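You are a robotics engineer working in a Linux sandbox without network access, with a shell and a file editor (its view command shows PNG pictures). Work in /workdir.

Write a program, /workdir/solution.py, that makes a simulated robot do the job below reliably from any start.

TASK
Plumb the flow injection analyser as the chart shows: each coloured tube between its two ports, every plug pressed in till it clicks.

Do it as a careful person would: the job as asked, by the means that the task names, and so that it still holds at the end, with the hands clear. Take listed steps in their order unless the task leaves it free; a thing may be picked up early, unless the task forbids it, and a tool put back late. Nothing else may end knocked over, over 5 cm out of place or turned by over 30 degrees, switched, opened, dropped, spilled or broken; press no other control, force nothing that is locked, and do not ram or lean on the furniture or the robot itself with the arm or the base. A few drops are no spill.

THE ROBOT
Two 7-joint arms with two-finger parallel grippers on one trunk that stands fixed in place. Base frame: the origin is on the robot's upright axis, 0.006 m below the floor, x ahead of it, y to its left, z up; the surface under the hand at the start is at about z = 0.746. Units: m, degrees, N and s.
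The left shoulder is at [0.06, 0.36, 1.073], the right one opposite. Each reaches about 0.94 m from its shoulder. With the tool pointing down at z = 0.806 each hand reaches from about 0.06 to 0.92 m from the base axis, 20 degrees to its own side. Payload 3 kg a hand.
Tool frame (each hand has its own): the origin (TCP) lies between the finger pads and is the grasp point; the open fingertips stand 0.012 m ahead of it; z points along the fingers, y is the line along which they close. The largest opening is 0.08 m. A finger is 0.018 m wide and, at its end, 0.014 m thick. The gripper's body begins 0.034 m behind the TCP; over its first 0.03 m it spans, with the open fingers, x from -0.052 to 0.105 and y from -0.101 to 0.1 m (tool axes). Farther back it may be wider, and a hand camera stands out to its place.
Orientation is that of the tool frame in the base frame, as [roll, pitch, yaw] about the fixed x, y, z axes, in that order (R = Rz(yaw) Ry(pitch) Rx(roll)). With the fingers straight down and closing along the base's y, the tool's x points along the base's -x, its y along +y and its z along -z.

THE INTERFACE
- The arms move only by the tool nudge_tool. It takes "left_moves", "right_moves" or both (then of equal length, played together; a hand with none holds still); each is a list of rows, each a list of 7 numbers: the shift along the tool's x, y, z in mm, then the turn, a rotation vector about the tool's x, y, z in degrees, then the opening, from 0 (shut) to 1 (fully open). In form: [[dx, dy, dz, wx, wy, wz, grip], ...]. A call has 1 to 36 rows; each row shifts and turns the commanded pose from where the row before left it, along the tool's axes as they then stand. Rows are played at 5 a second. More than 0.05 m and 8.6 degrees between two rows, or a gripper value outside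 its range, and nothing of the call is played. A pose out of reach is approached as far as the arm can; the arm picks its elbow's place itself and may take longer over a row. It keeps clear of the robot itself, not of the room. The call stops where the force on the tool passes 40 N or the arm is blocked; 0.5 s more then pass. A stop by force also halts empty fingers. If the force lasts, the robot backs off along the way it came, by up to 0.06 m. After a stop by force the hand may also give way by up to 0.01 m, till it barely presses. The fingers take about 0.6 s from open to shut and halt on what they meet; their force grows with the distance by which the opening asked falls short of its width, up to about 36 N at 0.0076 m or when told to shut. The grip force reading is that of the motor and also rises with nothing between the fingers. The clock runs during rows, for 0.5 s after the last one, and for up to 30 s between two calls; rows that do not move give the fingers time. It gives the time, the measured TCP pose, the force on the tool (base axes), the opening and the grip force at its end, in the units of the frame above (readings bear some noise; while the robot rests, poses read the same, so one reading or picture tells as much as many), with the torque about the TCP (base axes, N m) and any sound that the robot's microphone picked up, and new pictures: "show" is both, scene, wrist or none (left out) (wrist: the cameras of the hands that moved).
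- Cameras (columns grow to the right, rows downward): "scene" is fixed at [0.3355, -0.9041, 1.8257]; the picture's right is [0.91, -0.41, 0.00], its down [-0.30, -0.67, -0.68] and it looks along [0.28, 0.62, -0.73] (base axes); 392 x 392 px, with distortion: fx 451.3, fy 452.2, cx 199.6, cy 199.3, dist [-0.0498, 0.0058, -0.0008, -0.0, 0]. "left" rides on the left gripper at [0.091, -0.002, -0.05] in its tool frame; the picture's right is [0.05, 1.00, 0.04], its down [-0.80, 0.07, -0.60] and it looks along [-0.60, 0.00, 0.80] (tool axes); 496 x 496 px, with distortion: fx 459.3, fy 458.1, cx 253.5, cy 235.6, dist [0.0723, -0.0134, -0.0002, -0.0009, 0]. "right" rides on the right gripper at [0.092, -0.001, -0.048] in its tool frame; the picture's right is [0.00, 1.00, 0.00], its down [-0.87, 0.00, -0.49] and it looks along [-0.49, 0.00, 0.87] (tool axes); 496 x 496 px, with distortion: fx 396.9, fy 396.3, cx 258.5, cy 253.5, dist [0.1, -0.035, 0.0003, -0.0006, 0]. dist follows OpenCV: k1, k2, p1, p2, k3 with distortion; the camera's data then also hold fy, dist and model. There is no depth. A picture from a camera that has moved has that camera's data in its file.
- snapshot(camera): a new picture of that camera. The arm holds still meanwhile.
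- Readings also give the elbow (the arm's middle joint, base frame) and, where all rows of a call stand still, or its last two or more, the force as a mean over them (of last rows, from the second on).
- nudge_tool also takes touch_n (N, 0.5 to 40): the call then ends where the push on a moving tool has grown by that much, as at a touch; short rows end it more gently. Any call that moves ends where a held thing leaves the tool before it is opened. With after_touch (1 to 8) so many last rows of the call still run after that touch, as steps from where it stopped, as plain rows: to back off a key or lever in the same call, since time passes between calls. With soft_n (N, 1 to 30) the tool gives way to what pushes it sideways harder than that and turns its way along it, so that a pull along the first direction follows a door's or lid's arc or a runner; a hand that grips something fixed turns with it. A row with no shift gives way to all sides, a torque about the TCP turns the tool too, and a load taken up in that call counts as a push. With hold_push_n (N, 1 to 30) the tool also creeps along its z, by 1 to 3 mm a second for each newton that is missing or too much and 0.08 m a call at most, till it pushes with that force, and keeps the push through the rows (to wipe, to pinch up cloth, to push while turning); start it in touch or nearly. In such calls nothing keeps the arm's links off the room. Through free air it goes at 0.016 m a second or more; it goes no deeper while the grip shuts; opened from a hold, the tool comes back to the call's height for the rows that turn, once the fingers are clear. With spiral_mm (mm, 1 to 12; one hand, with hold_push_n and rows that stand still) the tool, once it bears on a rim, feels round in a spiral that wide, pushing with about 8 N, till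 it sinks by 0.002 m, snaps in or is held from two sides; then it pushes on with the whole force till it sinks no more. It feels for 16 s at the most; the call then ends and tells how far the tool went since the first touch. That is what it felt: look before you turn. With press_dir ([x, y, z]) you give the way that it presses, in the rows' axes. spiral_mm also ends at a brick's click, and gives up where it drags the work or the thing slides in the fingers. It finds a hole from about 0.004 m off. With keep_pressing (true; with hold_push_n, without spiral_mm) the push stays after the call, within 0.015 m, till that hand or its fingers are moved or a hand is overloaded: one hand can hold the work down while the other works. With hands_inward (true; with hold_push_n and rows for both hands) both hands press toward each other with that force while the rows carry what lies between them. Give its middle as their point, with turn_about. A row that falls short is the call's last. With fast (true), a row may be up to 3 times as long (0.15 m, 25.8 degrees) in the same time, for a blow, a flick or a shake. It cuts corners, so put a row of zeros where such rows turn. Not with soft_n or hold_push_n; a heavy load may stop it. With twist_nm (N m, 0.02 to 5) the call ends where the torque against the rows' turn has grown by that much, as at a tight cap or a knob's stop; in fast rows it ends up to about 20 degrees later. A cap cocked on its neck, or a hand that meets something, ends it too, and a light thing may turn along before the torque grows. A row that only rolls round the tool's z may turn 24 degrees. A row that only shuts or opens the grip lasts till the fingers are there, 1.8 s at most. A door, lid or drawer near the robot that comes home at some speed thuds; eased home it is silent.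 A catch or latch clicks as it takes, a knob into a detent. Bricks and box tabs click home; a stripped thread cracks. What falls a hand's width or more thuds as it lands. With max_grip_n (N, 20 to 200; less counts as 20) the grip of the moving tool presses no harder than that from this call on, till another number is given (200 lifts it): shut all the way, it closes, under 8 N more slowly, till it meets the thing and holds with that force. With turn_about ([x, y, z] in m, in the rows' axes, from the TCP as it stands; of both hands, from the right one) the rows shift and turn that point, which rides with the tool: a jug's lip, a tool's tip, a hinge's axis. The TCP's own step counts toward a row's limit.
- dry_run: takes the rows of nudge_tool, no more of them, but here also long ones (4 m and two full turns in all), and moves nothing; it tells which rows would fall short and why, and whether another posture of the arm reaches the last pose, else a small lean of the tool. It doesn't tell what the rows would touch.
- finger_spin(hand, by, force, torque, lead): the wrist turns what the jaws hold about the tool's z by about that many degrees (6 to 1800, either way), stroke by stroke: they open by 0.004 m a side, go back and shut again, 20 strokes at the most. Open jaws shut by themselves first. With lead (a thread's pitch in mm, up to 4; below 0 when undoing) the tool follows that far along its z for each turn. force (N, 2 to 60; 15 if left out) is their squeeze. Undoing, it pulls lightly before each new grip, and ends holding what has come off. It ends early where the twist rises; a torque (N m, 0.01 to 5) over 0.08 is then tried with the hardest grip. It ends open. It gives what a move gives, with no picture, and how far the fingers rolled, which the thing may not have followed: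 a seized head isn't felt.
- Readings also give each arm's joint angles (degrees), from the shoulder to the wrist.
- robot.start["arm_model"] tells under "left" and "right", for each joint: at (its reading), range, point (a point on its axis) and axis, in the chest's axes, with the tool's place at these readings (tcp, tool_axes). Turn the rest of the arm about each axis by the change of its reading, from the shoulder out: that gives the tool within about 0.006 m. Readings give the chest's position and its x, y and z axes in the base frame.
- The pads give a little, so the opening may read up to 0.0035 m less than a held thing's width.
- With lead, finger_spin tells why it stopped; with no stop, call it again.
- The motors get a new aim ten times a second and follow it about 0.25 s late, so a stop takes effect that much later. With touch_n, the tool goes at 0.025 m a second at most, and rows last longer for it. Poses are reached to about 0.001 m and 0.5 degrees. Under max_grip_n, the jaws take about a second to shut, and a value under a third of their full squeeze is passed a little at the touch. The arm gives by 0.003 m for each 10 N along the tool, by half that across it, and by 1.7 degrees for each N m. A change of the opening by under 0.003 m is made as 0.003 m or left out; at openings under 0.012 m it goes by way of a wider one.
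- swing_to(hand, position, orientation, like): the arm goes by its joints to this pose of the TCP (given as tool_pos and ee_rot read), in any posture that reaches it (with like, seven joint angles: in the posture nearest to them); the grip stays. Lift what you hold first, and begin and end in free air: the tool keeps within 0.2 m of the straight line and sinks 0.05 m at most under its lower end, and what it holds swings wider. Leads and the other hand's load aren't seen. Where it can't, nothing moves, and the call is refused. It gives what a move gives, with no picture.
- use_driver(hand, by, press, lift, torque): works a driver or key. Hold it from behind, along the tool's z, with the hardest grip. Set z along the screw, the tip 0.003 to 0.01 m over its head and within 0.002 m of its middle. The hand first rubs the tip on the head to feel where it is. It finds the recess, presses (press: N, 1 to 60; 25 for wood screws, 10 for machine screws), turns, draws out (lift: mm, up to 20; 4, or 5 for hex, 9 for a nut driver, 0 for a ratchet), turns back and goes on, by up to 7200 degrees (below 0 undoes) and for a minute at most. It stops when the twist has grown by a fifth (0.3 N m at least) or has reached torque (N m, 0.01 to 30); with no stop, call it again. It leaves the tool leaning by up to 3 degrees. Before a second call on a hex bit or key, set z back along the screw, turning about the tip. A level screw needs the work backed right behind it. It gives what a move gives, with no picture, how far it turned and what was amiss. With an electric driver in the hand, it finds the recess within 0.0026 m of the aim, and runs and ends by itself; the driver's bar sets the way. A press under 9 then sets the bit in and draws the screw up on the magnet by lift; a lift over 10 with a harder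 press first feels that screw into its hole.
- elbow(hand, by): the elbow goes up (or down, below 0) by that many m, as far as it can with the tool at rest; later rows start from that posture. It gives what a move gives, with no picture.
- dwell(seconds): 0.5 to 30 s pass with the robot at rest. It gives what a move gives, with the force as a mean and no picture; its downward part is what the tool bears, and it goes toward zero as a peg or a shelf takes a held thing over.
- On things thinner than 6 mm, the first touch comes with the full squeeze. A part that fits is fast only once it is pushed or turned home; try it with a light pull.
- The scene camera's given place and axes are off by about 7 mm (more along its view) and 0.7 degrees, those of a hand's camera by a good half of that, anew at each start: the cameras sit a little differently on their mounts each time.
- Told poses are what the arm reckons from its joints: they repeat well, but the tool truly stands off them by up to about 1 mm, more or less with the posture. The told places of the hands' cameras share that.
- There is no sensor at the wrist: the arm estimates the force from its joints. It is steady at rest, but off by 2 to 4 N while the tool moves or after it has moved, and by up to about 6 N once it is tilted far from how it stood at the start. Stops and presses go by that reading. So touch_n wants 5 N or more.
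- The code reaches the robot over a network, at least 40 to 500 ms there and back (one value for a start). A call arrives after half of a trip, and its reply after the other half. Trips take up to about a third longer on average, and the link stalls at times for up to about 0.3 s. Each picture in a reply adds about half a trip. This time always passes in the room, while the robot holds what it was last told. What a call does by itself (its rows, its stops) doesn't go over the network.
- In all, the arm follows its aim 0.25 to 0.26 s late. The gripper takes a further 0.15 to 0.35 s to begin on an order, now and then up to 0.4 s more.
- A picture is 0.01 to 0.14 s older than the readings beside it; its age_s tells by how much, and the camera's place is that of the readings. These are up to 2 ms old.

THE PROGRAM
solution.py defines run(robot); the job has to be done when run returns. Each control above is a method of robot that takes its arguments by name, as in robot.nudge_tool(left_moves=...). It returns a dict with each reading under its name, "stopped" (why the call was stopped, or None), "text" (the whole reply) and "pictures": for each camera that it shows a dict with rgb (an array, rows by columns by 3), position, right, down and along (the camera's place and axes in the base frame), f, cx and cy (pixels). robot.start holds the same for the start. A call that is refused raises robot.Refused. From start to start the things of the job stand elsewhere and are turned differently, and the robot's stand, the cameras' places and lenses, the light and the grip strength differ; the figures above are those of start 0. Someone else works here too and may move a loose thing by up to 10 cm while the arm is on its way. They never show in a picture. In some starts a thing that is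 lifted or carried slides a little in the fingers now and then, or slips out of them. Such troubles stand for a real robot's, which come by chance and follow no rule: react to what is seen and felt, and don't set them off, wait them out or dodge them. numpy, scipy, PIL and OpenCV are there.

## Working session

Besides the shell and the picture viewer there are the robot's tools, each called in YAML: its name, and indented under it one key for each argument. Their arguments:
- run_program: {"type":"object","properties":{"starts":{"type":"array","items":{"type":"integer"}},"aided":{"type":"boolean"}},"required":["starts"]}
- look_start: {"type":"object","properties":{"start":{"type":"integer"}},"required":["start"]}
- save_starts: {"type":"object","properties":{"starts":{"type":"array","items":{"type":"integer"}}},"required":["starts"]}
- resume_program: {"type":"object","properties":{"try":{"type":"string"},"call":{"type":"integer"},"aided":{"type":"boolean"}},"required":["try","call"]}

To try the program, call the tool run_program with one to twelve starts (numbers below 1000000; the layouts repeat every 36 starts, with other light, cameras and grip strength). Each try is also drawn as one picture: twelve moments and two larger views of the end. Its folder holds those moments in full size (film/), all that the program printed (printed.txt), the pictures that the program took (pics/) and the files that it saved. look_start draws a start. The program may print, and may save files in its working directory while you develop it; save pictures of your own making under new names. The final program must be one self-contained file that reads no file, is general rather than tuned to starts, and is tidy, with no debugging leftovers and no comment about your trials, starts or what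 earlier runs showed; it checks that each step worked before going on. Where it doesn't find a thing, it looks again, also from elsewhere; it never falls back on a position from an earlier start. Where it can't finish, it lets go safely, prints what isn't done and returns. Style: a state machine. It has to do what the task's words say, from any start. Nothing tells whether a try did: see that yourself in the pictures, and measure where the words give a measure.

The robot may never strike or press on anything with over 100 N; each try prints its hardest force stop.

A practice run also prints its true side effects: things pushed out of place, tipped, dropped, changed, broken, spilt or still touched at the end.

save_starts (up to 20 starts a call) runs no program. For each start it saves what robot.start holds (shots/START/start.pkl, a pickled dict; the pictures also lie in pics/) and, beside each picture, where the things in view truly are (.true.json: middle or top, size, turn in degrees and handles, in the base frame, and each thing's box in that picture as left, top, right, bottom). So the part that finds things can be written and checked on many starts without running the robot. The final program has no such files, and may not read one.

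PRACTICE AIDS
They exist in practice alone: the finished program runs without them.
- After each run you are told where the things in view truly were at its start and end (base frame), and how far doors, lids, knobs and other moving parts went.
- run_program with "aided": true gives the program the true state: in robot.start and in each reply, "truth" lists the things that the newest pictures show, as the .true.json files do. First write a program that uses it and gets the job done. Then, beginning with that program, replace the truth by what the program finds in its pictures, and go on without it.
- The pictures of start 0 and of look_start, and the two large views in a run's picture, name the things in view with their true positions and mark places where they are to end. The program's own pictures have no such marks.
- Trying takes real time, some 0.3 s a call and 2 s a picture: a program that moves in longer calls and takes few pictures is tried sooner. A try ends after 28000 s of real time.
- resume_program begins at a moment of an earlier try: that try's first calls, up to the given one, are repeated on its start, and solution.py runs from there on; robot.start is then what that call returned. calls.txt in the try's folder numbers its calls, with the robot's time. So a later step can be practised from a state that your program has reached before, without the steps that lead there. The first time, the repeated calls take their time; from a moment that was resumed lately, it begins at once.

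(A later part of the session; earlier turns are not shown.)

```bash
cd /workdir && sed -n 325,497p src/i_job.py
```

```text
                grip = Pose(np.zeros(3), turn(EX, way)).then(cross_grip(0.0, slant, depth))
                cost += (slant / 25) ** 2 + way / 360 + (skew / 22) ** (2 if kind == "tube" else 4)
                yield cost, (place.turned(EX, skew), Hold(kind, grip, hang))

    def landing(self, place, hold):
        """The tool's pose for a grasp, with the fingertips just on what the thing lies on."""
        tool = place.then(hold.grip)
        ground = max(self.panel.z if self.panel.covers(place.p) else self.panel.table, place.p[2] - 0.014)
        lowest = tool.out([[-0.009, 0, FINGERTIP], [0.009, 0, FINGERTIP]])[:, 2].min()
        return tool.backed((lowest - ground) / tool.R[2, 2])

    def pick(self):
        """Takes the tube off the table, by the front of a plug if that can be done."""
        rig, place = self.rig, self.lying.pop(self.colour)
        hand = "left" if place[1] > 0 else "right"
        outward = bearing(place - rig.chains[hand].points[0])
        far = self.witness(self.view_of(hand, place, outward - 100 * SIDE[hand], 18, 0.32))
        plugs = [fit.plug for fit in self.lying_plugs(far)]
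        if not plugs:
            self.decoys = [*self.decoys[-2:], place]
            raise Setback("the tube isn't where it seemed to lie")
        self.lying[self.colour] = plugs[0].backed(0.02).p
        clutter = np.max([self.palettes[hand].likeness(far.rgb, colour, 0.65 * np.median(far.rgb))
                          for colour in COLOURS], axis=0)
        soles = np.array([[(x, y * way, 7) for x in range(-9, 10, 3) for y in range(11, 29, 3)]
                          for way in (-1, 1)]) / 1000

        def strain(option):
            tool = self.landing(*option)
            return 12 * far.view.sample(tool.out(soles), clutter).mean() + rig.strain({hand: tool}, 0.025)

        options = [(cost + self.best_plan(hand, grasp[1]).cost, grasp) for cost, grasp in self.grasps(far, plugs)]
        grasp = rig.cheapest(options, strain)[1]
        if grasp is None:
            raise Setback("the tube can't be reached")
        place, hold = grasp
        rig.asked[hand] = 0.025
        rig.travel({hand: self.landing(place, hold).shifted(0.045 * UP)}, rig.floor + 0.19)
        near = self.witness(rig.look(hand))
        plug = min(plugs, key=lambda plug: norm(plug.p - place.p))
        if hold.kind == "tube":
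            across = place.out(np.outer(np.linspace(-0.005, 0.005, 11), EY))
            there = near.view.sample(across[None], near.image)[..., 0].max() > 0.4
        else:
            fit = locate([near, far], plug, ON_TABLE, 0.0007)
            there = fit.scores[0] > SURE
            place, plug = levelled(fit.plug).then(levelled(plug).inverse().then(place)), fit.plug
        if not there:
            raise Setback("the tube has been moved")
        tool = self.landing(place, hold)
        rig.move(hand, tool.shifted(0.004 * UP))
        if rig.shift(hand, tool.p - 0.003 * UP - rig.pose(hand).p, CREEP, touch_n=6):
            rig.shift(hand, 0.0003 * UP, CREEP)
        if hold.kind != "tube":
            place = place.turned(EY, np.degrees(np.arcsin(plug.R[2, 2])))
            grip = place.inverse().then(rig.pose(hand))
            hold = hold._replace(grip=Pose(grip.p * [1, 0, 1], grip.R))
        self.close_on(hand, hold)
        self.plan = None
        del self.lying[self.colour]
        rig.move(hand, tool.shifted(0.02 * UP))
        over = Pose(np.mean([plug.p for plug in plugs], axis=0) - 0.04 * heading(outward), tool.R)
        stops = rig.chains[hand].way(over.at_height(rig.floor + 0.25), self.rest(hand), np.linspace(0, 1, 9))
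        rig.travel(rig.cheapest(enumerate({hand: stop} for stop in stops), rig.strain)[1])
        return self.choose

    # ------------------------------------------------------------ from hand to hand

    def catch(self):
        """The free hand takes the hanging plug by its front; a tube that has kept a bend is turned to suit."""
        rig = self.rig
        (holder, hold), = self.holds.items()
        catcher, side = OTHER[holder], SIDE[holder]
        toward_camera = outlet(hold)[0] > 0
        R = fingers_down(50 * side, -20) if toward_camera else fingers_down(-90 * side, -5)
        top = Pose(self.planner.clearing + [0.02, 0.0, 0.11], R)
        under = top.out([0.04 if toward_camera else -0.03, 0, 0]) - hold.hang * UP
        slant = SPREAD_APART + (max(self.plan.seats[int(hold.kind == "rear")].slant, 0)
                                if catcher == self.plan.helper else 0)
        grip = front_grip(slant, self.panel.scale)
        aside, ready = (Pose(under, fingers_down(yaw * side)).then(grip) for yaw in (115, 85))
        rig.asked[catcher] = 0.04
        rig.travel({holder: top, catcher: aside.backed(0.13)}, self.cruise() - 0.08)
        witnesses = [self.witness(rig.look(catcher), kind=AirWitness)]
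        rig.travel({catcher: ready.backed(0.12)})
        witnesses.insert(0, self.witness(rig.look(catcher), kind=AirWitness))
        fit = find_hanging(witnesses, top.p)
        if fit is None:
            raise Setback("no plug hangs from the hand")
        plug, skew, poses = self.plan_catch(holder, fit.plug, ready, grip)
        rig.travel({**poses, catcher: poses[catcher].backed(0.1)})
        plug = self.sight_hanging(catcher, poses[catcher].backed(0.04), plug)
        rig.move(catcher, plug.turned(EX, skew).then(grip))
        self.close_on(catcher, Hold("front", grip, TUBE_LENGTH))
        return self.choose

    def plan_catch(self, holder, hanging, ready, grip):
        """Where the holder best brings the hanging plug, the grip's skew, and both hands' poses then."""
        rig, catcher, top = self.rig, OTHER[holder], self.rig.pose(holder)
        easy = heading(100 * SIDE[holder]) + (ready.R[2, 2] - 0.5) * UP
        options = []
        for spin, roll, part in itertools.product(range(-180, 180, 30), range(-90, 91, 15), (0, 1)):
            motion = Pose(top.p, turn(UP, spin)).then(Pose(-top.p, np.eye(3)))
            motion = motion.shifted(part * (ready.p + 0.02 * UP - motion.out(hanging.p)))
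            plug = motion.then(hanging)
            plug = Pose(plug.p, frame(plug.R[:, 2], -ready.R[:, 2])).turned(UP, roll)
            for skew in (0, -12, 12):
                tool = plug.turned(EX, skew).then(grip)
                cost = abs(spin) / 50 + abs(skew) / 30 + part / 2 + norm(ready.step_to(tool)[3:]) / 40
                if tool.R[2, 2] < ready.R[2, 2] + 0.15 and angle_between(tool.R[:, 2], easy) < 50:
                    options.append((cost, (plug, skew, {holder: motion.then(top), catcher: tool})))
        best = rig.cheapest(options, lambda option: max(
            rig.strain({**option[2], catcher: option[2][catcher].backed(back)}) for back in (0.0, 0.1)))[1]
        if best is None:
            raise Setback("the hanging plug can't be reached")
        return best

    def sight_hanging(self, hand, near, guess):
        """The hanging plug's pose, seen from beside this pose and from it; the views agree once it hangs still."""
        for _ in range(3):
            witnesses = []
            for asides in ((0.045, -0.045, 0.0), (0.0,)):
                self.rig.go(*({hand: near.shifted(aside * SIDE[hand] * near.R[:, 1])} for aside in asides))
                witnesses.insert(0, self.witness(self.rig.look(hand), kind=AirWitness))
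            fit = fit_plug(witnesses, guess, SWUNG, 4)
            if fit.scores[0] > SURE and min(fit.scores) > max(fit.scores) - 0.3:
                return sharpen(witnesses, fit.plug, 0.0007)
        raise Setback("the hanging plug has swung away")

    def side_by_side(self, holder, wanted):
        """Stops that bring the hand that caught the lower plug round to these poses, shifted into the clearing."""
        rig, catcher = self.rig, OTHER[holder]
        place = self.planner.clearing - 0.04 * UP - 0.06 * SIDE[holder] * EY
        goals = {hand: pose.shifted(place - wanted[catcher].p) for hand, pose in wanted.items()}
        drop = rig.pose(holder).p[2] - rig.pose(catcher).p[2]
        if drop < 0.08:
            return [rig.stance().poses, goals]
        halfway = {hand: rig.chains[hand].way(rig.pose(hand), pose, 0.5)[0] for hand, pose in goals.items()}
        aside = unit((wanted[catcher].p - wanted[holder].p) * [1, 1, 0]) - 0.5 * UP
        halfway[catcher] = Pose(halfway[holder].p + min(0.62 * self.holds[holder].hang, 0.12) * aside,
                                halfway[catcher].R)
        return [halfway, goals]

    def change_hands(self):
        """The hand that caught the lower plug lifts it, and the first hand lets its end down."""
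        rig = self.rig
        (holder, hold), (catcher, _) = self.holds.items()
        side, options = SIDE[holder], []
        apart, rise = (np.interp(hold.hang, (0.1, 0.2), ends) for ends in ((0.075, 0.115), (-0.025, 0.04)))
        for spin, lower in itertools.product(range(-150, 151, 30), (0.0, 0.025)):
            wanted = {holder: Pose(np.zeros(3), turn(UP, spin) @ rig.pose(holder).R),
                      catcher: Pose(np.array([0.0, -apart * side, rise - lower]), fingers_down(75 * side, 60))}
            astray = angle_between(wanted[holder].out(outlet(hold)), -side * EY)
            options.append((abs(spin) / 80 + (astray / 60) ** 2 + 20 * lower, self.side_by_side(holder, wanted)))
        stops = rig.cheapest(options, lambda stops: rig.strain(stops[-1], 0.04))[1]
        if stops is None:
            raise Setback("the hands can't stand side by side")
        self.carry(stops[-1], stops[:-1])
        self.let_go(holder, 0.04)
        rig.travel({holder: rig.pose(holder).shifted([0, 0.1 * side, 0.07]),
                    catcher: rig.pose(catcher).at_height(self.cruise())})
        return self.choose

    def hand_over(self):
        """The helper offers its plug, and the fitter takes it from behind."""
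        rig, plan = self.rig, self.plan
        fitter, helper = plan.fitter, plan.helper
        slant = self.rear_slant(self.holds[helper], plan)
        meeting = self.planner.meeting(fitter, self.holds[helper].grip, slant, *self.seated)[1]
        if meeting is None:
            raise Setback("the hands can't meet")
        plug, offering = meeting
        grip = rear_grip(slant)
```

```bash
cd /workdir && cat src/g_rig.py src/h_plan.py
```

```text
# ---------------------------------------------------------------- the robot


class Setback(Exception):
    """A step did not go as planned; the state machine takes stock and goes on."""


FAST, STEADY, SLOW, CREEP = 0.04, 0.018, 0.008, 0.001  # metres a row
SHUT, AJAR, WIDE = 0.0, 0.021, 0.03  # openings round a plug
TURN_A_ROW, ROWS_A_CALL = 8.0, 36
DRIFT = np.radians(12)  # how far a joint may stray from the planned posture

# Where the hands are, and how their arms stand there.
Stance = namedtuple("Stance", "poses joints")


class Rig:
    """The robot's readings and moves. Every move is first checked against the room and the other arm."""

    def __init__(self, robot):
        self.robot = robot
        self.reply = start = robot.start
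        chest = Pose(np.array(start["chest position"]), np.array(start["chest axes"]).T)
        self.fixes = {hand: np.zeros(6) for hand in HANDS}
        self.chains = {}
        for hand in HANDS:
            camera = self.pose(hand).inverse().then(View(start["pictures"][hand], hand, self.fixes[hand]).eye)
            self.chains[hand] = Chain(start["arm_model"][hand], chest, SIDE[hand], camera)
        self.asked = {hand: min(self.width(hand), FULL_OPENING) for hand in HANDS}
        self.floor, self.room = TABLE_GUESS, {}
        self.clicks = self.pops = 0
        self.chance, self.whim = np.random.default_rng(0), 0.0

    # ------------------------------------------------------------ readings

    def call(self, control, **arguments):
        try:
            self.reply = getattr(self.robot, control)(**arguments)
        except self.robot.Refused as refusal:
            raise Setback(f"refused: {refusal}") from refusal
        sounds = [line for line in self.reply["text"].splitlines() if line.startswith("heard")]
        self.clicks += any("snap" in line or "click" in line for line in sounds)
        self.pops += any("pop" in line for line in sounds)
        return self.reply["stopped"]

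    def pose(self, hand):
        axes = Rotation.from_euler("xyz", self.reply[f"{hand}_ee_rot"], degrees=True).as_matrix()
        return Pose(np.array(self.reply[f"{hand}_tool_pos"], float), axes)

    def joints(self, hand):
        return np.radians(self.reply[f"{hand}_joint angles"])

    def stance(self):
        return Stance(*({hand: reading(hand) for hand in HANDS} for reading in (self.pose, self.joints)))

    def width(self, hand):
        return float(self.reply[f"{hand}_width"])

    def force(self, hand):
        return np.array(self.reply[f"{hand}_ft_force"], float)

    def look(self, hand):
        bodies = [arm_body(self.chains[each], self.joints(each), self.pose(each), self.width(each)) for each in HANDS]
        return View(self.robot.snapshot(camera=hand)["pictures"][hand], hand, self.fixes[hand], bodies)

    def aimed(self, hand, target, yaw, lean, distance):
        """The tool's pose from which its camera looks at the target, leaning this far from plumb."""
        camera = self.chains[hand].camera
        R = fingers_down(yaw, lean - angle_between(camera.R[:, 2], UP))
        return Pose(np.asarray(target) - R @ (camera.p + distance * camera.R[:, 2]), R)

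    # ------------------------------------------------------------ foresight

    def body(self, hand, pose, joints):
        return arm_body(self.chains[hand], joints, pose, max(self.width(hand), self.asked[hand]))

    def gaps(self, bodies, moving):
        """The gaps between the arms, and from the moving ones to the table and each thing in the room."""
        gaps = [bodies["left"].gap(bodies["right"])] if len(bodies) == 2 else []
        for hand in moving:
            gaps.append(bodies[hand].low[2] - self.floor + 0.004)
            gaps += [bodies[hand].gap(thing) for thing in self.room.values()]
        return np.array(gaps)

    def strain(self, poses, opening=AJAR, fingers=True):
        """How awkward it is to hold one hand or both at these poses; infinite if it can't be done."""
        cost, bodies = 0.0, {}
        for hand, pose in poses.items():
            chain = self.chains[hand]
            joints = chain.reach(pose)
            if joints is None or chain.ease(joints) < 5:
                return np.inf
            cost += (max(0.0, 24 - chain.ease(joints)) / 10) ** 3
            bodies[hand] = arm_body(chain, joints, pose, opening, fingers)
        gaps = self.gaps(bodies, poses)
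        if gaps.min() < 0.003:
            return np.inf
        gaps[0] -= 0.008 * (len(poses) == 2)
        return cost + float(np.sum((np.maximum(0.011 - gaps, 0) / 0.008) ** 2))

    def cheapest(self, options, strain):
        """The (cost, option) with the least sum of its own cost and its strain; (inf, None) if none works.

        After a setback some whim is added to the costs, so that a step is not tried twice in the same way.
        """
        best = (np.inf, None)
        options = [(cost + self.whim * self.chance.random(), option) for cost, option in options]
        for cost, option in sorted(options, key=lambda pair: pair[0]):
            if cost >= best[0] - 0.2:
                break
            best = min(best, (cost + strain(option), option), key=lambda pair: pair[0])
        return best

    def paths(self, poses, goals, pace):
        """Each moving hand's pose at every row on the straight way to its goal."""
        rows = 1.0
        for hand, goal in goals.items():
            way = self.chains[hand].way(poses[hand], goal, np.linspace(0, 1, 17))
            turning = 16 * max(norm(a.step_to(b)[3:]) for a, b in zip(way, way[1:]))
            rows = max(rows, norm(goal.p - poses[hand].p) / pace, turning / TURN_A_ROW)
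        # Speeding up over four rows, one period of a hanging tube, leaves it without swing.
        speed = np.convolve(np.ones(int(np.ceil(rows))), np.ones(4 if pace > SLOW else 1))
        parts = np.cumsum([0, *speed]) / speed.sum()
        return {hand: self.chains[hand].way(poses[hand], goal, parts) for hand, goal in goals.items()}

    def foresee(self, stance, goals, pace, allowed=None):
        """The stance after a straight move; None unless it keeps its margin, or as much of it as its ends do."""
        paths = self.paths(stance.poses, goals, pace)
        stances = [stance]
        for row in list(zip(*paths.values()))[1:]:
            poses, joints = map(dict, stances[-1])
            for hand, pose in zip(paths, row):
                chain = self.chains[hand]
                solved = chain.solve(pose, joints[hand])
                if solved is None or np.abs(solved - joints[hand]).max() > 0.5:
                    return None
                if chain.ease(solved) < min(0.0, chain.ease(stance.joints[hand]) - 3.0):
                    return None
                poses[hand], joints[hand] = pose, solved
            if allowed and not allowed(poses):
                return None
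            stances.append(Stance(poses, joints))

        def gaps(at):
            return self.gaps({hand: self.body(hand, at.poses[hand], at.joints[hand]) for hand in HANDS}, goals)

        first, last = gaps(stance), gaps(stances[-1])
        least = np.minimum(np.clip(last, 0.0, pace / 2), first) - 0.0015
        return stances[-1] if all(last >= least) and all(all(gaps(at) >= least) for at in stances[1:-1]) else None

    def settled(self, stance):
        """The same poses, with those elbows upright again that have strayed and have room to come back."""
        bodies = {hand: self.body(hand, stance.poses[hand], stance.joints[hand]) for hand in HANDS}
        joints = dict(stance.joints)
        for hand, pose in stance.poses.items():
            upright = self.chains[hand].reach(pose)
            if upright is not None and np.abs(upright - joints[hand]).max() > DRIFT:
                tidied = {**bodies, hand: self.body(hand, pose, upright)}
                if all(self.gaps(tidied, [hand]) > np.minimum(self.gaps(bodies, [hand]) - 0.002, 0.005)):
                    bodies, joints[hand] = tidied, upright
        return Stance(stance.poses, joints)

    def varied(self, via, ends, size):
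        """A random stop near this one: shifted by about `size`, and turned part way to an end or upright."""
        stop, common = {}, self.chance.normal(size=3)
        for hand, pose in via.items():
            chain = self.chains[hand]
            shift = size * (0.6 * common + self.chance.random() * (self.chance.normal(size=3) + SIDE[hand] * EY))
            others = [*(end[hand] for end in ends), Pose(pose.p, fingers_down(chain.yaw(pose)))]
            pose, = chain.way(pose, others[self.chance.integers(3)], min(1.0, 12 * size * self.chance.random()))
            stop[hand] = pose.shifted(shift).at_height(via[hand].p[2] + 0.6 * abs(shift[2]))
        return stop

    def find_way(self, vias, goals, allowed):
        """Stops near these vias through which the hands get to their goals."""
        for least in (0.0, 0.02, 0.04, 0.06, 0.09, 0.12):
            stance, stops = self.stance(), []
            for via in vias:
                for size in least + np.linspace(0, 0.1, 20):
                    stop = self.varied(via, (stance.poses, goals), size)
                    there = self.foresee(stance, stop, FAST, allowed)
                    there = there and self.settled(there)
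                    if there and via is not vias[-1]:
                        stance, stops = there, [*stops, stop]
                        break
                    if there and self.foresee(there, goals, FAST, allowed):
                        return [*stops, stop, goals]
        raise Setback("no clear way")

    # ------------------------------------------------------------ moves

    def play(self, steps, **options):
        """Sends each hand's steps as rows; gives why they were stopped, if they were."""
        moves = {f"{hand}_moves": [[*map(float, step), self.asked[hand] / FULL_OPENING] for step in rows]
                 for hand, rows in steps.items()}
        for first in range(0, max(map(len, moves.values())), ROWS_A_CALL):
            part = {name: rows[first:first + ROWS_A_CALL] for name, rows in moves.items()}
            stopped = self.call("nudge_tool", **part, **options)
            if stopped:
                return stopped
        return None

    def jaws(self, hand, opening):
        self.asked[hand] = opening
        self.play({hand: [np.zeros(6)]})

    def shift(self, hand, by, pace, **options):
        """A short, straight and unchecked move, for work in contact."""
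        count = max(1, round(norm(by) / pace))
        pose = self.pose(hand)
        return self.play({hand: [pose.step_to(pose.shifted(by / count))] * count}, **options)

    def follow(self, goals, pace, **options):
        paths = self.paths(self.stance().poses, goals, pace)
        stopped = self.play({hand: [a.step_to(b) for a, b in zip(path, path[1:])] for hand, path in paths.items()},
                            **options)
        if stopped:
            raise Setback(stopped)
        if any(norm(self.pose(hand).p - goal.p) > 0.015 for hand, goal in goals.items()):
            raise Setback("an arm fell short")

    def settle(self):
        """Brings strayed elbows back, in swings so short that the tools stay in place."""
        for hand, upright in self.settled(self.stance()).joints.items():
            pose, joints = self.pose(hand), self.joints(hand)
            angles = Rotation.from_matrix(pose.R).as_euler("xyz", degrees=True).tolist()
            swings = int(np.ceil(np.abs(upright - joints).max() / (2 * DRIFT)))
            with contextlib.suppress(Setback):
                for like in np.degrees(np.linspace(joints, upright, swings + 1)[1:]):
                    self.call("swing_to", hand=hand, position=pose.p.tolist(), orientation=angles, like=like.tolist())

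    def go(self, *choices, pace=STEADY, **options):
        """Moves straight to the first of these goals, each for one hand or both, to which the way is clear."""
        for goals in choices:
            if self.foresee(self.stance(), goals, pace):
                return self.follow(goals, pace, **options)
        raise Setback("no straight way")

    def move(self, hand, pose, pace=SLOW, **options):
        self.go({hand: pose}, pace=pace, **options)

    def travel(self, goals, height=0.0, vias=None, allowed=None):
        """Takes the hands to their goals by any clear way: near these vias, or else at least this high."""
        if vias is None:
            vias = [{hand: poses[hand].at_height(max(poses[hand].p[2], height)) for hand in goals}
                    for poses in (self.stance().poses, goals)]
        for stop in self.find_way(vias, goals, allowed):
            if any(np.abs(self.pose(hand).step_to(pose)).max() > 3 for hand, pose in stop.items()):
                self.follow(stop, FAST)
            self.settle()


# ---------------------------------------------------------------- the room

BACK_OF_TABLE, BOTTLE_HEIGHT = 0.85, 0.21


def analyser_parts(panel):
    parts = {
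        "housing": [(-0.085, -0.18, -0.046), (0.085, 0.18, -0.004)],
        "bar": [(0.085, -0.18, -0.046), (0.145, 0.18, 0.009)],
        "modules": [(0.095, -0.17, 0.0), (0.14, 0.165, 0.036)],
        "pump": [(0.096, 0.12, 0.0), (0.137, 0.161, 0.044)],
    }
    return {name: Body.block(panel.pose, *panel.scale * np.array(box)) for name, box in parts.items()}


def find_standing(view, table, known):
    """A wall in front of the unknown things, such as bottles, that this view shows at the back of the table."""
    grid = level_grid((BACK_OF_TABLE, 1.12), (-0.8, 0.8), table, 0.004)
    broad = np.log(cv2.medianBlur(view.sample(grid).astype(np.uint8), 13) + np.float32(12))
    edges = ndimage.morphological_gradient(broad, (4, 4, 1)).max(-1) > 0.22
    unseen = ~view.shows(grid)
    for body in (*view.bodies, *known):
        unseen |= body.hides(view.eye.p, grid.reshape(-1, 3)).reshape(unseen.shape)
    edges &= ~ndimage.maximum_filter(unseen, 9)
    patches = ndimage.label(edges)[0]
    edges &= np.bincount(patches.ravel())[patches] > 45
    strips = zip(np.array_split(grid, 80, axis=1), np.array_split(edges, 80, axis=1))
    boxes = [(strip[there].min(0) - [0.012, 0.012, 0], strip[there].max(0) + [0.08, 0.012, BOTTLE_HEIGHT])
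             for strip, there in strips if there.any()]
    return Body(Pose(np.zeros(3), np.eye(3)), boxes, edges=boxes)


# ---------------------------------------------------------------- grips and plans

# A grip is the tool's pose in the plug's frame. Its slant tips the tool toward its camera.
Hold = namedtuple("Hold", "kind grip hang")
Seat = namedtuple("Seat", "port yaw slant")
Plan = namedtuple("Plan", "cost fitter helper seats")

SPREAD_APART = 12.0  # the helper's slant over the fitter's, which keeps the two hands apart
RUN_UP = 0.13  # how far behind an offered plug the fitter begins
TUBE_LENGTH = 0.215  # how far a plug hangs under the hand that holds the other
TETHER = 0.15  # how far apart a tube's plugs may be carried


def rear_grip(slant):
    """From behind, in line with the plug."""
    back = 0.0045 + 0.006 * abs(np.sin(np.radians(slant)))
    return Pose(-back * UP, turn(EY, -slant)).backed(0.0055)


def cross_grip(along, slant, depth=0.006):
    """Across the plug, this far toward its tip, with the camera on the tip's side."""
    return Pose(along * UP, turn(EY, -90 - slant)).backed(depth)


def front_grip(slant, scale):
    return cross_grip(BODY_HALF * scale + 0.002 + 0.003 * np.sin(np.radians(slant)), slant, 0.005)


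def slant_of(grip):
    """The slant of a grip across the plug."""
    return float(np.degrees(np.arctan2(-grip.R[2, 2], grip.R[2, 0])))


def outlet(hold):
    """The side, in the tool's axes, on which the tube leaves the fingers."""
    return EX if hold.grip.R[2, 0] < -0.5 else -EX


def levelled(plug):
    return Pose(plug.p, frame(plug.R[:, 2] * [1, 1, 0], UP))


class Planner:
    """Chooses the hands' poses for the steps in which they work together."""

    def __init__(self, rig, panel):
        self.rig, self.panel = rig, panel
        ahead = np.clip(panel.pose.p[0] - 0.18, 0.45, 0.53)
        self.clearing = np.array([ahead, 0.0, panel.table + 0.38])  # free air in front of the analyser

    def seated(self, port, yaw):
        """The pose of a plug that is home in this port."""
        return Pose(self.panel.port(port) + UP * BODY_HALF * self.panel.scale, fingers_down(yaw))

    def seat(self, fitter, port, facing, coming=None):
        """The best way to stand over a port, with the tube leaving the hand toward `facing`.

        A turn from the yaw `coming` twists the tube, so it costs too.
        """
        options = []
        for off in range(-90, 91, 15):
            yaw = self.rig.chains[fitter].yaw(self.seated(port, facing + off))
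            cost = (off / 45) ** 2 + (0.0 if coming is None else abs(yaw - coming) / 150)
            options += [(cost + abs(slant) / 6, Seat(port, yaw, slant)) for slant in (0, 8, -8, 14, -14, 20, -20)]
        return self.rig.cheapest(options, lambda seat: self.rig.strain(
            {fitter: self.seated(port, seat.yaw).then(rear_grip(seat.slant))}))

    def blindness(self, fitter, pressing, watching):
        """The cost of a helper's camera that misses the port, or looks along the same line as the fitter's."""
        chains = self.rig.chains
        own, other = pressing.then(chains[fitter].camera), watching.then(chains[OTHER[fitter]].camera)
        port = pressing.p - 0.02 * UP
        in_line = np.cos(np.radians(bearing(own.p - port) - bearing(other.p - port))) ** 6
        seen = other.into([port, port + 0.04 * UP])
        return 1.5 * in_line + 10 * max(0.0, np.abs(seen[:, :2] / seen[:, 2:]).max() - 0.42)

    def meeting(self, fitter, helper_grip, slant, port=None, pressing=None):
        """The best (plug, helper) poses for a handover: in the clearing, or beside the tube's first port.

        With `pressing`, the helper also waits and watches there while the fitter stands at that pose.
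        """
        helper, side = OTHER[fitter], SIDE[fitter]
        options = []
        for off, tilt, roll in itertools.product((0, -20, 20, -40), (58, 48, 68), (20, 0, 35)):
            yaw = side * (90 + off)
            place = self.clearing if port is None else self.panel.port(port) - 0.1 * heading(yaw) + 0.125 * UP
            plug = Pose(place, fingers_down(yaw, -tilt - slant))
            waiting = plug.turned(UP, -side * roll).then(helper_grip)
            cost = abs(off) / 40 + abs(tilt - 58) / 20 + abs(roll - 20) / 40
            options.append((cost + (self.blindness(fitter, pressing, waiting) if pressing else 0.0), (plug, waiting)))

        def strain(option):
            plug, waiting = option
            taking = plug.then(rear_grip(slant))
            cost = self.rig.strain({fitter: taking, helper: waiting}, fingers=False)
            if cost < np.inf:
                cost += 0.3 * self.rig.strain({fitter: taking.backed(RUN_UP)})
            if pressing and cost < np.inf:
                cost += max(self.rig.strain({fitter: pressing.shifted(UP * lift), helper: waiting})
                            for lift in (0.01, 0.07, 0.13))
            return cost

        return self.rig.cheapest(options, strain)

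    def lookout(self, fitter, pressing):
        """The best pose from which the free helper watches the fitter press."""
        rig, helper = self.rig, OTHER[fitter]
        options = []
        for off, lean, distance in itertools.product(range(-60, 21, 20), (76, 66, 56), (0.21, 0.25, 0.3, 0.36)):
            pose = rig.aimed(helper, pressing.p + 0.04 * UP, SIDE[fitter] * (90 + off), lean, distance)
            cost = abs(off + 20) / 80 + (76 - lean) / 15 + 15 * (distance - 0.21)
            options.append((cost + self.blindness(fitter, pressing, pose), pose))
        return rig.cheapest(options, lambda pose: max(
            rig.strain({fitter: pressing.shifted([0, -0.012 * SIDE[fitter], lift]), helper: pose})
            for lift in (0.02, 0.11)))

    def link(self, fitter, ports):
        """The best plan for this hand to fit a tube between these ports."""
        best, side = Plan(np.inf, fitter, OTHER[fitter], None), SIDE[fitter]
        for one, two in (ports, ports[::-1]):
            places = np.array([self.panel.port(one), self.panel.port(two)])
            if norm(places[:, :2] - self.rig.chains[fitter].points[0, :2]).max() > 0.86:
                continue
            cost_one, first = self.seat(fitter, one, -75 * side)
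            cost_two, second = self.seat(fitter, two, bearing(places[0] - places[1]), 90 * side)
            if cost_one + cost_two < best.cost:
                grip = front_grip(max(second.slant, 0) + SPREAD_APART, self.panel.scale)
                pressing = self.seated(one, first.yaw).then(rear_grip(first.slant))
                cost = cost_one + cost_two + self.meeting(fitter, grip, second.slant, one, pressing)[0]
                best = min(best, best._replace(cost=cost, seats=(first, second)), key=lambda plan: plan.cost)
        return best
```

```bash
cd /workdir && cat mf.py mr.py lg.py; cat src/z_debug.py
```

```text
# mf.py size cols run:fit ...
from off import *
sz,cols=int(sys.argv[1]),int(sys.argv[2]);ims=[];zoom=float(os.environ.get('Z',1))
for a in sys.argv[3:]:
    if ':' in a: r,a=a.split(':'); run='runs/'+r.replace('s','_start');F=U(run+'/fits.pkl');st=state_of(run)
    x=F[int(a)]
    for w,sc in zip(witnesses(run,x,st),x['fit'].scores):
        p=x['fit'].plug;ims.append(label(draw(w,p,sz,zoom*max(12,0.026*w.view.focal[0]/norm(p.p-w.view.eye.p)),[x['guess']]*('G' in os.environ)),f"{r}:{a} {x['state']} v{w.view.n}{w.view.hand[0]} {sc:.2f}"))
save(tile(ims,cols))
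# mr.py size cols run:fit ...: refit; recorded fit in yellow
exec(open('off.py').read())
sz,cols=int(sys.argv[1]),int(sys.argv[2]);ims=[]
for a in sys.argv[3:]:
    if ':' in a: r,a=a.split(':'); run='runs/'+r.replace('s','_start');F=U(run+'/fits.pkl');st=state_of(run)
    x=F[int(a)];ws=witnesses(run,x,st);f=locate(ws,x['guess'],x['spread'],x['slack'])
    for w,sc in zip(ws,f.scores): ims.append(label(draw(w,f.plug,sz,None,[x['fit'].plug]),f"{r}:{a} v{w.view.n}{w.view.hand[0]} {sc:.2f}"))
save(tile(ims,cols))
# lg.py run from to [q]: compact log
import sys,re
r=sys.argv[1].replace('s','_start');a,b=int(sys.argv[2]),int(sys.argv[3]);n=0;out=[]
for l in open(f'runs/{r}/log.txt'):
    m=re.match(r'#(\d+)',l)
    if m: n=int(m[1])
    if not a<=n<=b: continue
    l=re.sub(r'\s+',' ',re.sub(r"'stops so far[^']*',? ?",'',l).replace('[]','').strip()).replace('[ ','[').replace(' ]',']').replace(', ',',')
    if l.startswith('=='): out.append(re.sub(r' after call.*holds| plan.*|\'','',l))
    elif m: out.append(re.sub(r' t=\S+ \S+|nudge_tool ','',l)[:150])
    elif l[:2] in('l ','r '):
        l=re.sub(r'(\.\d{3})\d',r'\1',l.split(' F')[0]).replace('[0.','[.').replace(' 0.',' .').replace('-0.','-.').replace('yaw ','y').replace('tilt ','t')+' F'+l.split(' F')[1]
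        out[-1]+=' | '+(re.sub(r' g \S+','',l) if 'q' in sys.argv else l.split(' g ')[0]).replace(' w 0.',' w.')
    elif l.startswith('off') and 'o' not in sys.argv: pass
    else: out[-1]+=' '+re.sub(r' at \[[^]]*\]' if 'a' not in sys.argv else '$^','',l)[:170]
for l in out:
    if 'swing_to' not in l or 's' in sys.argv or '!!' in l: print(l)


# ======== DEBUG ========
import pickle, time, io, os, traceback, builtins, base64, zlib
np.set_printoptions(precision=4, suppress=True, linewidth=220)
T0 = time.time()
D = dict(calls=0, pics=0, truth=None, job=None, fits=[], steps=0)
def log(*a):
    with open('log.txt', 'a') as f: builtins.print(*a, file=f)
def print(*a):
    D['n'] = D.get('n', 0) + 1; log('!!', *a)
    if 'plumbed' in str(a[0]): builtins.print(*a, f"({D['n'] - 1} setbacks)")
class _P(pickle.Pickler):
    def persistent_id(self, o):
        if isinstance(o, type) and o in (Pose, Panel, Palette, Body, Hold, Seat, Plan, Chain, Fit, View, Witness, Rig, Planner, Stance): return o.__name__
        if o is D.get('robot'): return '_robot'
class _U(pickle.Unpickler):
    def persistent_load(self, n): return D['robot'] if n == '_robot' else globals()[n]
def dump(o, f):
    with open(f, 'wb') as h: _P(h, 4).dump(o)
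_call = Rig.call
def call(self, control, **kw):
    r = _call(self, control, **kw); D['calls'] += 1; l = self.reply
    extra = [x[:260] for x in l['text'].split('\n') if not x.startswith(('left_', 'right_', 'chest', 'time')) and 'joints allow' not in x]
    hs = [h for h in HANDS if h + '_moves' in kw or kw.get('hand') == h]
    log(f"#{D['calls']} t={l['time']} [{time.time()-T0:.0f}s] {control} {max([len(kw.get(h+'_moves',[])) for h in HANDS])}", {k: v for k, v in kw.items() if 'moves' not in k} or '', extra or '')
    if D.get('state') in ('press', 'line_up') and D['job'].plan.fitter in D['job'].holds: log('     to port', (1000 * D['job'].tip_to_port()).round(2))
    for h in hs:
        p = self.pose(h); q = self.chains[h].reach(p)
        log(f"     {h[0]} {p.p} yaw {self.chains[h].yaw(p):.0f} tilt {angle_between(p.R[:,2],-UP):.1f} F{l[h+'_ft_force']} w {l[h+'_width']} g {l[h+'_grasp_force']} q{np.round(l[h+'_joint angles']).astype(int).tolist()} dq {None if q is None else int(np.abs(np.degrees(q)-l[h+'_joint angles']).max())}")
    return r
Rig.call = call
def look(self, hand):
    r = self.robot.snapshot(camera=hand); D['calls'] += 1; D['pics'] += 1
    v = View(r["pictures"][hand], hand, self.fixes[hand], [arm_body(self.chains[e], self.joints(e), self.pose(e), self.width(e)) for e in HANDS]); v.n = D['calls']
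    v.state = {k: x for k, x in self.reply.items() if k not in ('pictures', 'arm_model', 'truth', 'text')}; v.truth = r.get('truth')
    b = v.bodies; v.bodies = [Body(x.pose, x.boxes) for x in b]; dump(v, f"v{v.n:04d}.pkl"); v.bodies = b
    log(f"#{D['calls']} look {hand}")
    return v
Rig.look = look
def note(kind, ws, guess, r, **more):
    if r is None: return log('     ', kind, 'none', [w.view.n for w in ws])
    guess = guess or r.plug
    c = D['job'].colour; tr = [t for w in ws for t in (w.view.truth or []) if t['name'].startswith(f'{c} l')]
    t = min(tr, key=lambda t: norm(t['centre'] - r.plug.p), default=None)
    log(f"     fit{len(D['fits'])} {kind} v{[w.view.n for w in ws]} {r.score:.2f} {r.scores.round(2)} d={(1000*guess.into(r.plug.p)).round(1)} lean={np.degrees(r.plug.R[:,2]@guess.R[:,:2]).round(1)} at {r.plug.p} tilt {angle_between(r.plug.R[:,2],-UP):.1f}",
        '' if t is None else f"TRUE err {(1000*(r.plug.backed(-.0015).p-t['centre'])).round(1)} tilt {t.get('tilt')}")
    D['fits'].append(dict(views=[(w.view.n, w.view.eye) for w in ws], guess=guess, fit=r, colour=c, state=D['state'], kind=kind, **more))
_fit, _locate, _hanging, _lying = fit_plug, locate, find_hanging, find_lying
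def fit_plug(ws, guess, spread, seeds=1):
    r = _fit(ws, guess, spread, seeds)
    if spread is SWUNG: note('swung', ws, guess, r, spread=spread, seeds=seeds)
    return r
def locate(ws, guess, spreads, slack):
    r = _locate(ws, guess, spreads, slack); note('locate', ws, guess, r, spread=spreads, slack=slack); return r
def find_hanging(ws, top):
    r = _hanging(ws, top); note('hang', ws, None, r, top=top); return r
def find_lying(w, *a):
    r = _lying(w, *a)
    if D['state'] == 'pick':
        for x in r: note('lying', [w], None, x)
    return r
_anchor, _track = anchor, track
def anchor(v, *a):
    e = v.eye.p; r = _anchor(v, *a); log('     anchor', r, (1000 * (v.eye.p - e)).round(2)); return r
def track(v, p, *a):
    r = _track(v, p, *a)
    if r is not p: log('     TRACK moved', (1000 * (r.pose.p - p.pose.p)).round(1), round(r.yaw - p.yaw, 2))
    return r
_play = Rig.play
def play(self, steps, **k):
    a = {h: (self.pose(h), self.joints(h)) for h in HANDS}; r = _play(self, steps, **k)
    with open('moves.pkl', 'ab') as f: _P(f, 4).dump((D['calls'], a, steps, {h: (self.pose(h), self.joints(h)) for h in HANDS}, r))
    return r
Rig.play = play
_follow = Rig.follow
def follow(self, goals, pace, **k):
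    _follow(self, goals, pace, **k)
    if pace <= SLOW: log('     off', *[((1000 * (self.pose(h).p - p.p)).round(1), (1000 * (self.pose(h).backed(-.03).p - p.backed(-.03).p)).round(1)) for h, p in goals.items()])
Rig.follow = follow
_step = Job.step
def step(self, state):
    D['job'] = self; n = D['state'] = state.__name__
    if n not in ('choose',):
        log(f"== {self.colour} {n} after call {D['calls']} t={self.rig.reply['time']} holds { {h:(x.kind,(1000*x.grip.p).round(1).tolist(),round(slant_of(x.grip))) for h,x in self.holds.items()} } plan {self.plan and (round(self.plan.cost,1),self.plan.fitter,[(s.port,round(s.yaw),s.slant) for s in self.plan.seats])}")
        rep = self.rig.reply; self.rig.reply = {k: x for k, x in rep.items() if k not in ('pictures', 'arm_model', 'truth')}
        dump((self.__dict__, n), f"s{D['calls']:04d}.pkl"); self.rig.reply = rep
        dump(D['fits'], 'fits.pkl')
    if n == 'press': log('     mouth', self.over_port(0.0).p)
    if STOP(self, n): return None
    return _step(self, state)
Job.step = step
def run(robot):
    D['robot'] = robot
    try:
        if RESUME:
            job = Job.__new__(Job); d, n = _U(io.BytesIO(zlib.decompress(base64.b64decode(RESUME[1])))).load()
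            job.__dict__.update(d); job.rig.reply = robot.start; D['calls'] = RESUME[0]; D['job'] = job; D['state'] = 'x'
            state = EXPERIMENT(job) if EXPERIMENT else getattr(job, n)
            while state is not None: state = job.step(state)
        else:
            Job(robot).run()
    except Exception:
        builtins.print(traceback.format_exc()[-900:]); log(traceback.format_exc())
    dump(D['fits'], 'fits.pkl')
    log('END', time.time() - T0)
STOP = lambda job, n: False
RESUME = EXPERIMENT = None
```

```bash
cd /workdir && G=1 python mf.py 250 5 015s13:88 015s8:78 015s9:86 015s10:80 015s12:87 015s16:104 116 120 015s13:87 89 && for r in 8 9 10 12 13; do grep -n "fit\(7[6-9]\|8[0-9]\|9[0-4]\) " runs/015_start$r/log.txt | cut -c1-140 | tail -9; echo; done
```

```text
1952:     fit76 swung v[737, 735] 0.68 [0.6  0.77] d=[-0.1 -1.7 -1. ] lean=[-2.3  1.7] at [0.5806 0.0169 1.077 ] tilt 7.5 
1981:     fit77 locate v[746, 747] 0.67 [0.85 0.52] d=[ 1.7 -0.8  0.3] lean=[-3.5  1.1] at [ 0.7111 -0.1242  0.819 ] tilt 3.5 
2047:     fit78 locate v[769] 0.59 [0.64] d=[3.1 0.1 1.7] lean=[17.8  1.1] at [ 0.7108 -0.0192  0.9157] tilt 75.2 
2064:     fit79 locate v[776] 0.54 [0.58] d=[-0.4 -0.9  0.4] lean=[-2.8 -6.9] at [ 0.6753 -0.0287  0.9136] tilt 57.8 
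2070:     fit80 locate v[779, 776] 0.63 [0.68 0.59] d=[ 0.4 -0.4 -1.7] lean=[-2.9 -0.1] at [ 0.6757 -0.0297  0.9149] tilt 55.2 
2100:     fit81 locate v[789, 790] 0.46 [0.56 0.43] d=[-2.4 -1.4  2. ] lean=[-13.7   0.5] at [ 0.6654 -0.1231  0.8173] tilt 13.5 

2012:     fit81 swung v[760, 758] 0.96 [0.96 0.96] d=[ 0.4  0.2 -0.4] lean=[-0.5 -0.3] at [0.5602 0.0197 1.071 ] tilt 9.9 
2045:     fit82 locate v[771, 772] 0.70 [0.73 0.68] d=[ 1.1 -0.1 -0. ] lean=[-0.   0.1] at [ 0.6701 -0.1351  0.8189] tilt 0.2 
2151:     fit83 hang v[812, 810] 0.80 [0.87 0.75] d=[0. 0. 0.] lean=[0. 0.] at [0.5239 0.0306 1.0654] tilt 20.2 
2161:     fit84 swung v[817, 815] 0.93 [0.97 0.9 ] d=[3.3 1.6 2.1] lean=[2.5 3.4] at [0.5543 0.0236 1.0625] tilt 16.0 
2194:     fit85 locate v[828, 829] 0.73 [0.72 0.75] d=[-1.7  0.1 -1.4] lean=[-2.6  0.1] at [ 0.6702 -0.1317  0.8205] tilt 2.5 
2260:     fit86 locate v[851] 0.69 [0.73] d=[ 3.6  0.7 -1.3] lean=[20.3  6.6] at [ 0.6724 -0.0338  0.9166] tilt 76.1 
2273:     fit87 locate v[856] 0.58 [0.61] d=[-0.3 -3.3  5.1] lean=[8.3 2.1] at [ 0.6662 -0.0283  0.9116] tilt 75.1 
2279:     fit88 locate v[859, 856] 0.55 [0.62 0.52] d=[ 1.  0. -3.] lean=[-10.   -1.1] at [ 0.6666 -0.0315  0.9132] tilt 66.0 
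2315:     fit89 locate v[871, 872] 0.49 [0.62 0.54] d=[-6.4 -1.3  2.2] lean=[-15.7  -1.8] at [ 0.6294 -0.1282  0.8164] tilt 16.2 

1943:     fit76 locate v[731, 728] 0.77 [0.9  0.69] d=[ 2.5 -0.3 -4.4] lean=[-8.7  1.8] at [ 0.5311 -0.0009  1.1278] tilt 52.5 
1969:     fit77 hang v[742, 740] 0.87 [0.88 0.87] d=[0. 0. 0.] lean=[-0. -0.] at [0.5773 0.0246 1.0649] tilt 3.8 
1979:     fit78 swung v[747, 745] 0.91 [0.92 0.91] d=[ 2.7 -1.   2.3] lean=[-3.3  0.2] at [0.576  0.027  1.0624] tilt 7.1 
2008:     fit79 locate v[756, 757] 0.73 [0.79 0.72] d=[-1.5  1.   1.3] lean=[5.4 1.7] at [ 0.7643 -0.1561  0.8231] tilt 5.9 
2080:     fit80 locate v[781] 0.70 [0.74] d=[1.6 0.9 2. ] lean=[13.4  2.5] at [ 0.7648 -0.0554  0.9173] tilt 71.2 
2097:     fit81 locate v[788] 0.55 [0.59] d=[ 0.2  1.  -1. ] lean=[-7.   4.7] at [ 0.7318 -0.0655  0.9183] tilt 40.0 
2103:     fit82 locate v[791, 788] 0.61 [0.64 0.58] d=[ 0.5 -0.4 -0.2] lean=[ 0.8 -0.4] at [ 0.7314 -0.0651  0.9188] tilt 40.8 
2136:     fit83 locate v[802, 803] 0.50 [0.67 0.3 ] d=[-0.8  0.5  1.1] lean=[-5.6 -2.6] at [ 0.7163 -0.1673  0.8232] tilt 6.2 

2082:     fit82 locate v[784, 781] 0.63 [0.75 0.53] d=[ 0.7 -0.2 -1.7] lean=[-3.   1.6] at [0.5312 0.0014 1.1235] tilt 56.2 
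2107:     fit83 hang v[795, 792] 0.80 [0.8  0.81] d=[0. 0. 0.] lean=[0. 0.] at [0.5816 0.0199 1.0704] tilt 10.3 
2117:     fit84 swung v[800, 798] 0.91 [0.9  0.93] d=[ 4.5 -0.4  2.4] lean=[ 1.4 -0.3] at [0.5865 0.0057 1.0674] tilt 9.5 
2146:     fit85 locate v[809, 810] 0.73 [0.74 0.73] d=[1.4 0.2 0.3] lean=[8.3 0.1] at [ 0.7226 -0.1165  0.8172] tilt 8.5 TRUE err [ 34.6 -98
2197:     fit86 locate v[825, 826] 0.81 [0.81 0.82] d=[ 0.3  0.2 -0.1] lean=[-7.2  0.5] at [ 0.723  -0.1155  0.8176] tilt 7.2 
2263:     fit87 locate v[848] 0.50 [0.52] d=[2.8 0.  1.3] lean=[13.7  0.7] at [ 0.7241 -0.0126  0.9137] tilt 70.6 
2280:     fit88 locate v[855] 0.50 [0.52] d=[1.3 0.2 1.2] lean=[11.1  1.3] at [ 0.7239 -0.0133  0.9124] tilt 58.4 
2286:     fit89 locate v[858, 855] 0.59 [0.63 0.55] d=[-0.5 -0.3 -2.2] lean=[-14.8  -2.3] at [ 0.7232 -0.0152  0.9131] tilt 44.9 
2325:     fit90 locate v[871, 872] 0.59 [0.74 0.43] d=[-1.4  0.4  2.2] lean=[-9.5 -0.6] at [ 0.6774 -0.1167  0.8157] tilt 9.5 

2244:     fit85 locate v[836, 837] 0.77 [0.81 0.75] d=[-0.3  0.5  0.4] lean=[0.1 1.2] at [ 0.7286 -0.1766  0.8247] tilt 1.2 
2313:     fit86 locate v[858, 859] 0.64 [0.73 0.58] d=[ 1.2 -0.2 -4.7] lean=[ 5.6 -0.3] at [ 0.7276 -0.1784  0.8296] tilt 5.6 
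2403:     fit87 locate v[887, 888] 0.67 [0.76 0.54] d=[ 0.2  0.1 -1.5] lean=[0.3 0.6] at [ 0.7277 -0.1774  0.8259] tilt 0.7 
2484:     fit88 locate v[915] 0.59 [0.65] d=[ 4.5 -0.9 -1.4] lean=[35.7 -6.1] at [ 0.727  -0.0764  0.9226] tilt 97.0 
2502:     fit89 locate v[922] 0.41 [0.43] d=[-0.2 -0.6  0. ] lean=[-4.8 -3.9] at [ 0.7329 -0.0714  0.9251] tilt 57.3 
2508:     fit90 locate v[925, 922] 0.47 [0.67 0.34] d=[-3.1  0.9 -0.6] lean=[-20.2   4.4] at [ 0.7326 -0.0737  0.9226] tilt 36.4 
2524:     fit91 locate v[931] 0.63 [0.64] d=[ 0.7 -0.7  0.1] lean=[5.3 0.4] at [ 0.6931 -0.0825  0.9185] tilt 62.5 
2530:     fit92 locate v[934, 931] 0.65 [0.67 0.65] d=[ 0.5 -0.3 -1. ] lean=[-1.4 -2.3] at [ 0.6932 -0.0832  0.9194] tilt 62.7 
2562:     fit93 locate v[944, 945] 0.41 [0.6  0.25] d=[-2.7  0.2  0.8] lean=[-19.3  -2. ] at [ 0.6809 -0.1759  0.823 ] tilt 19.8 
```

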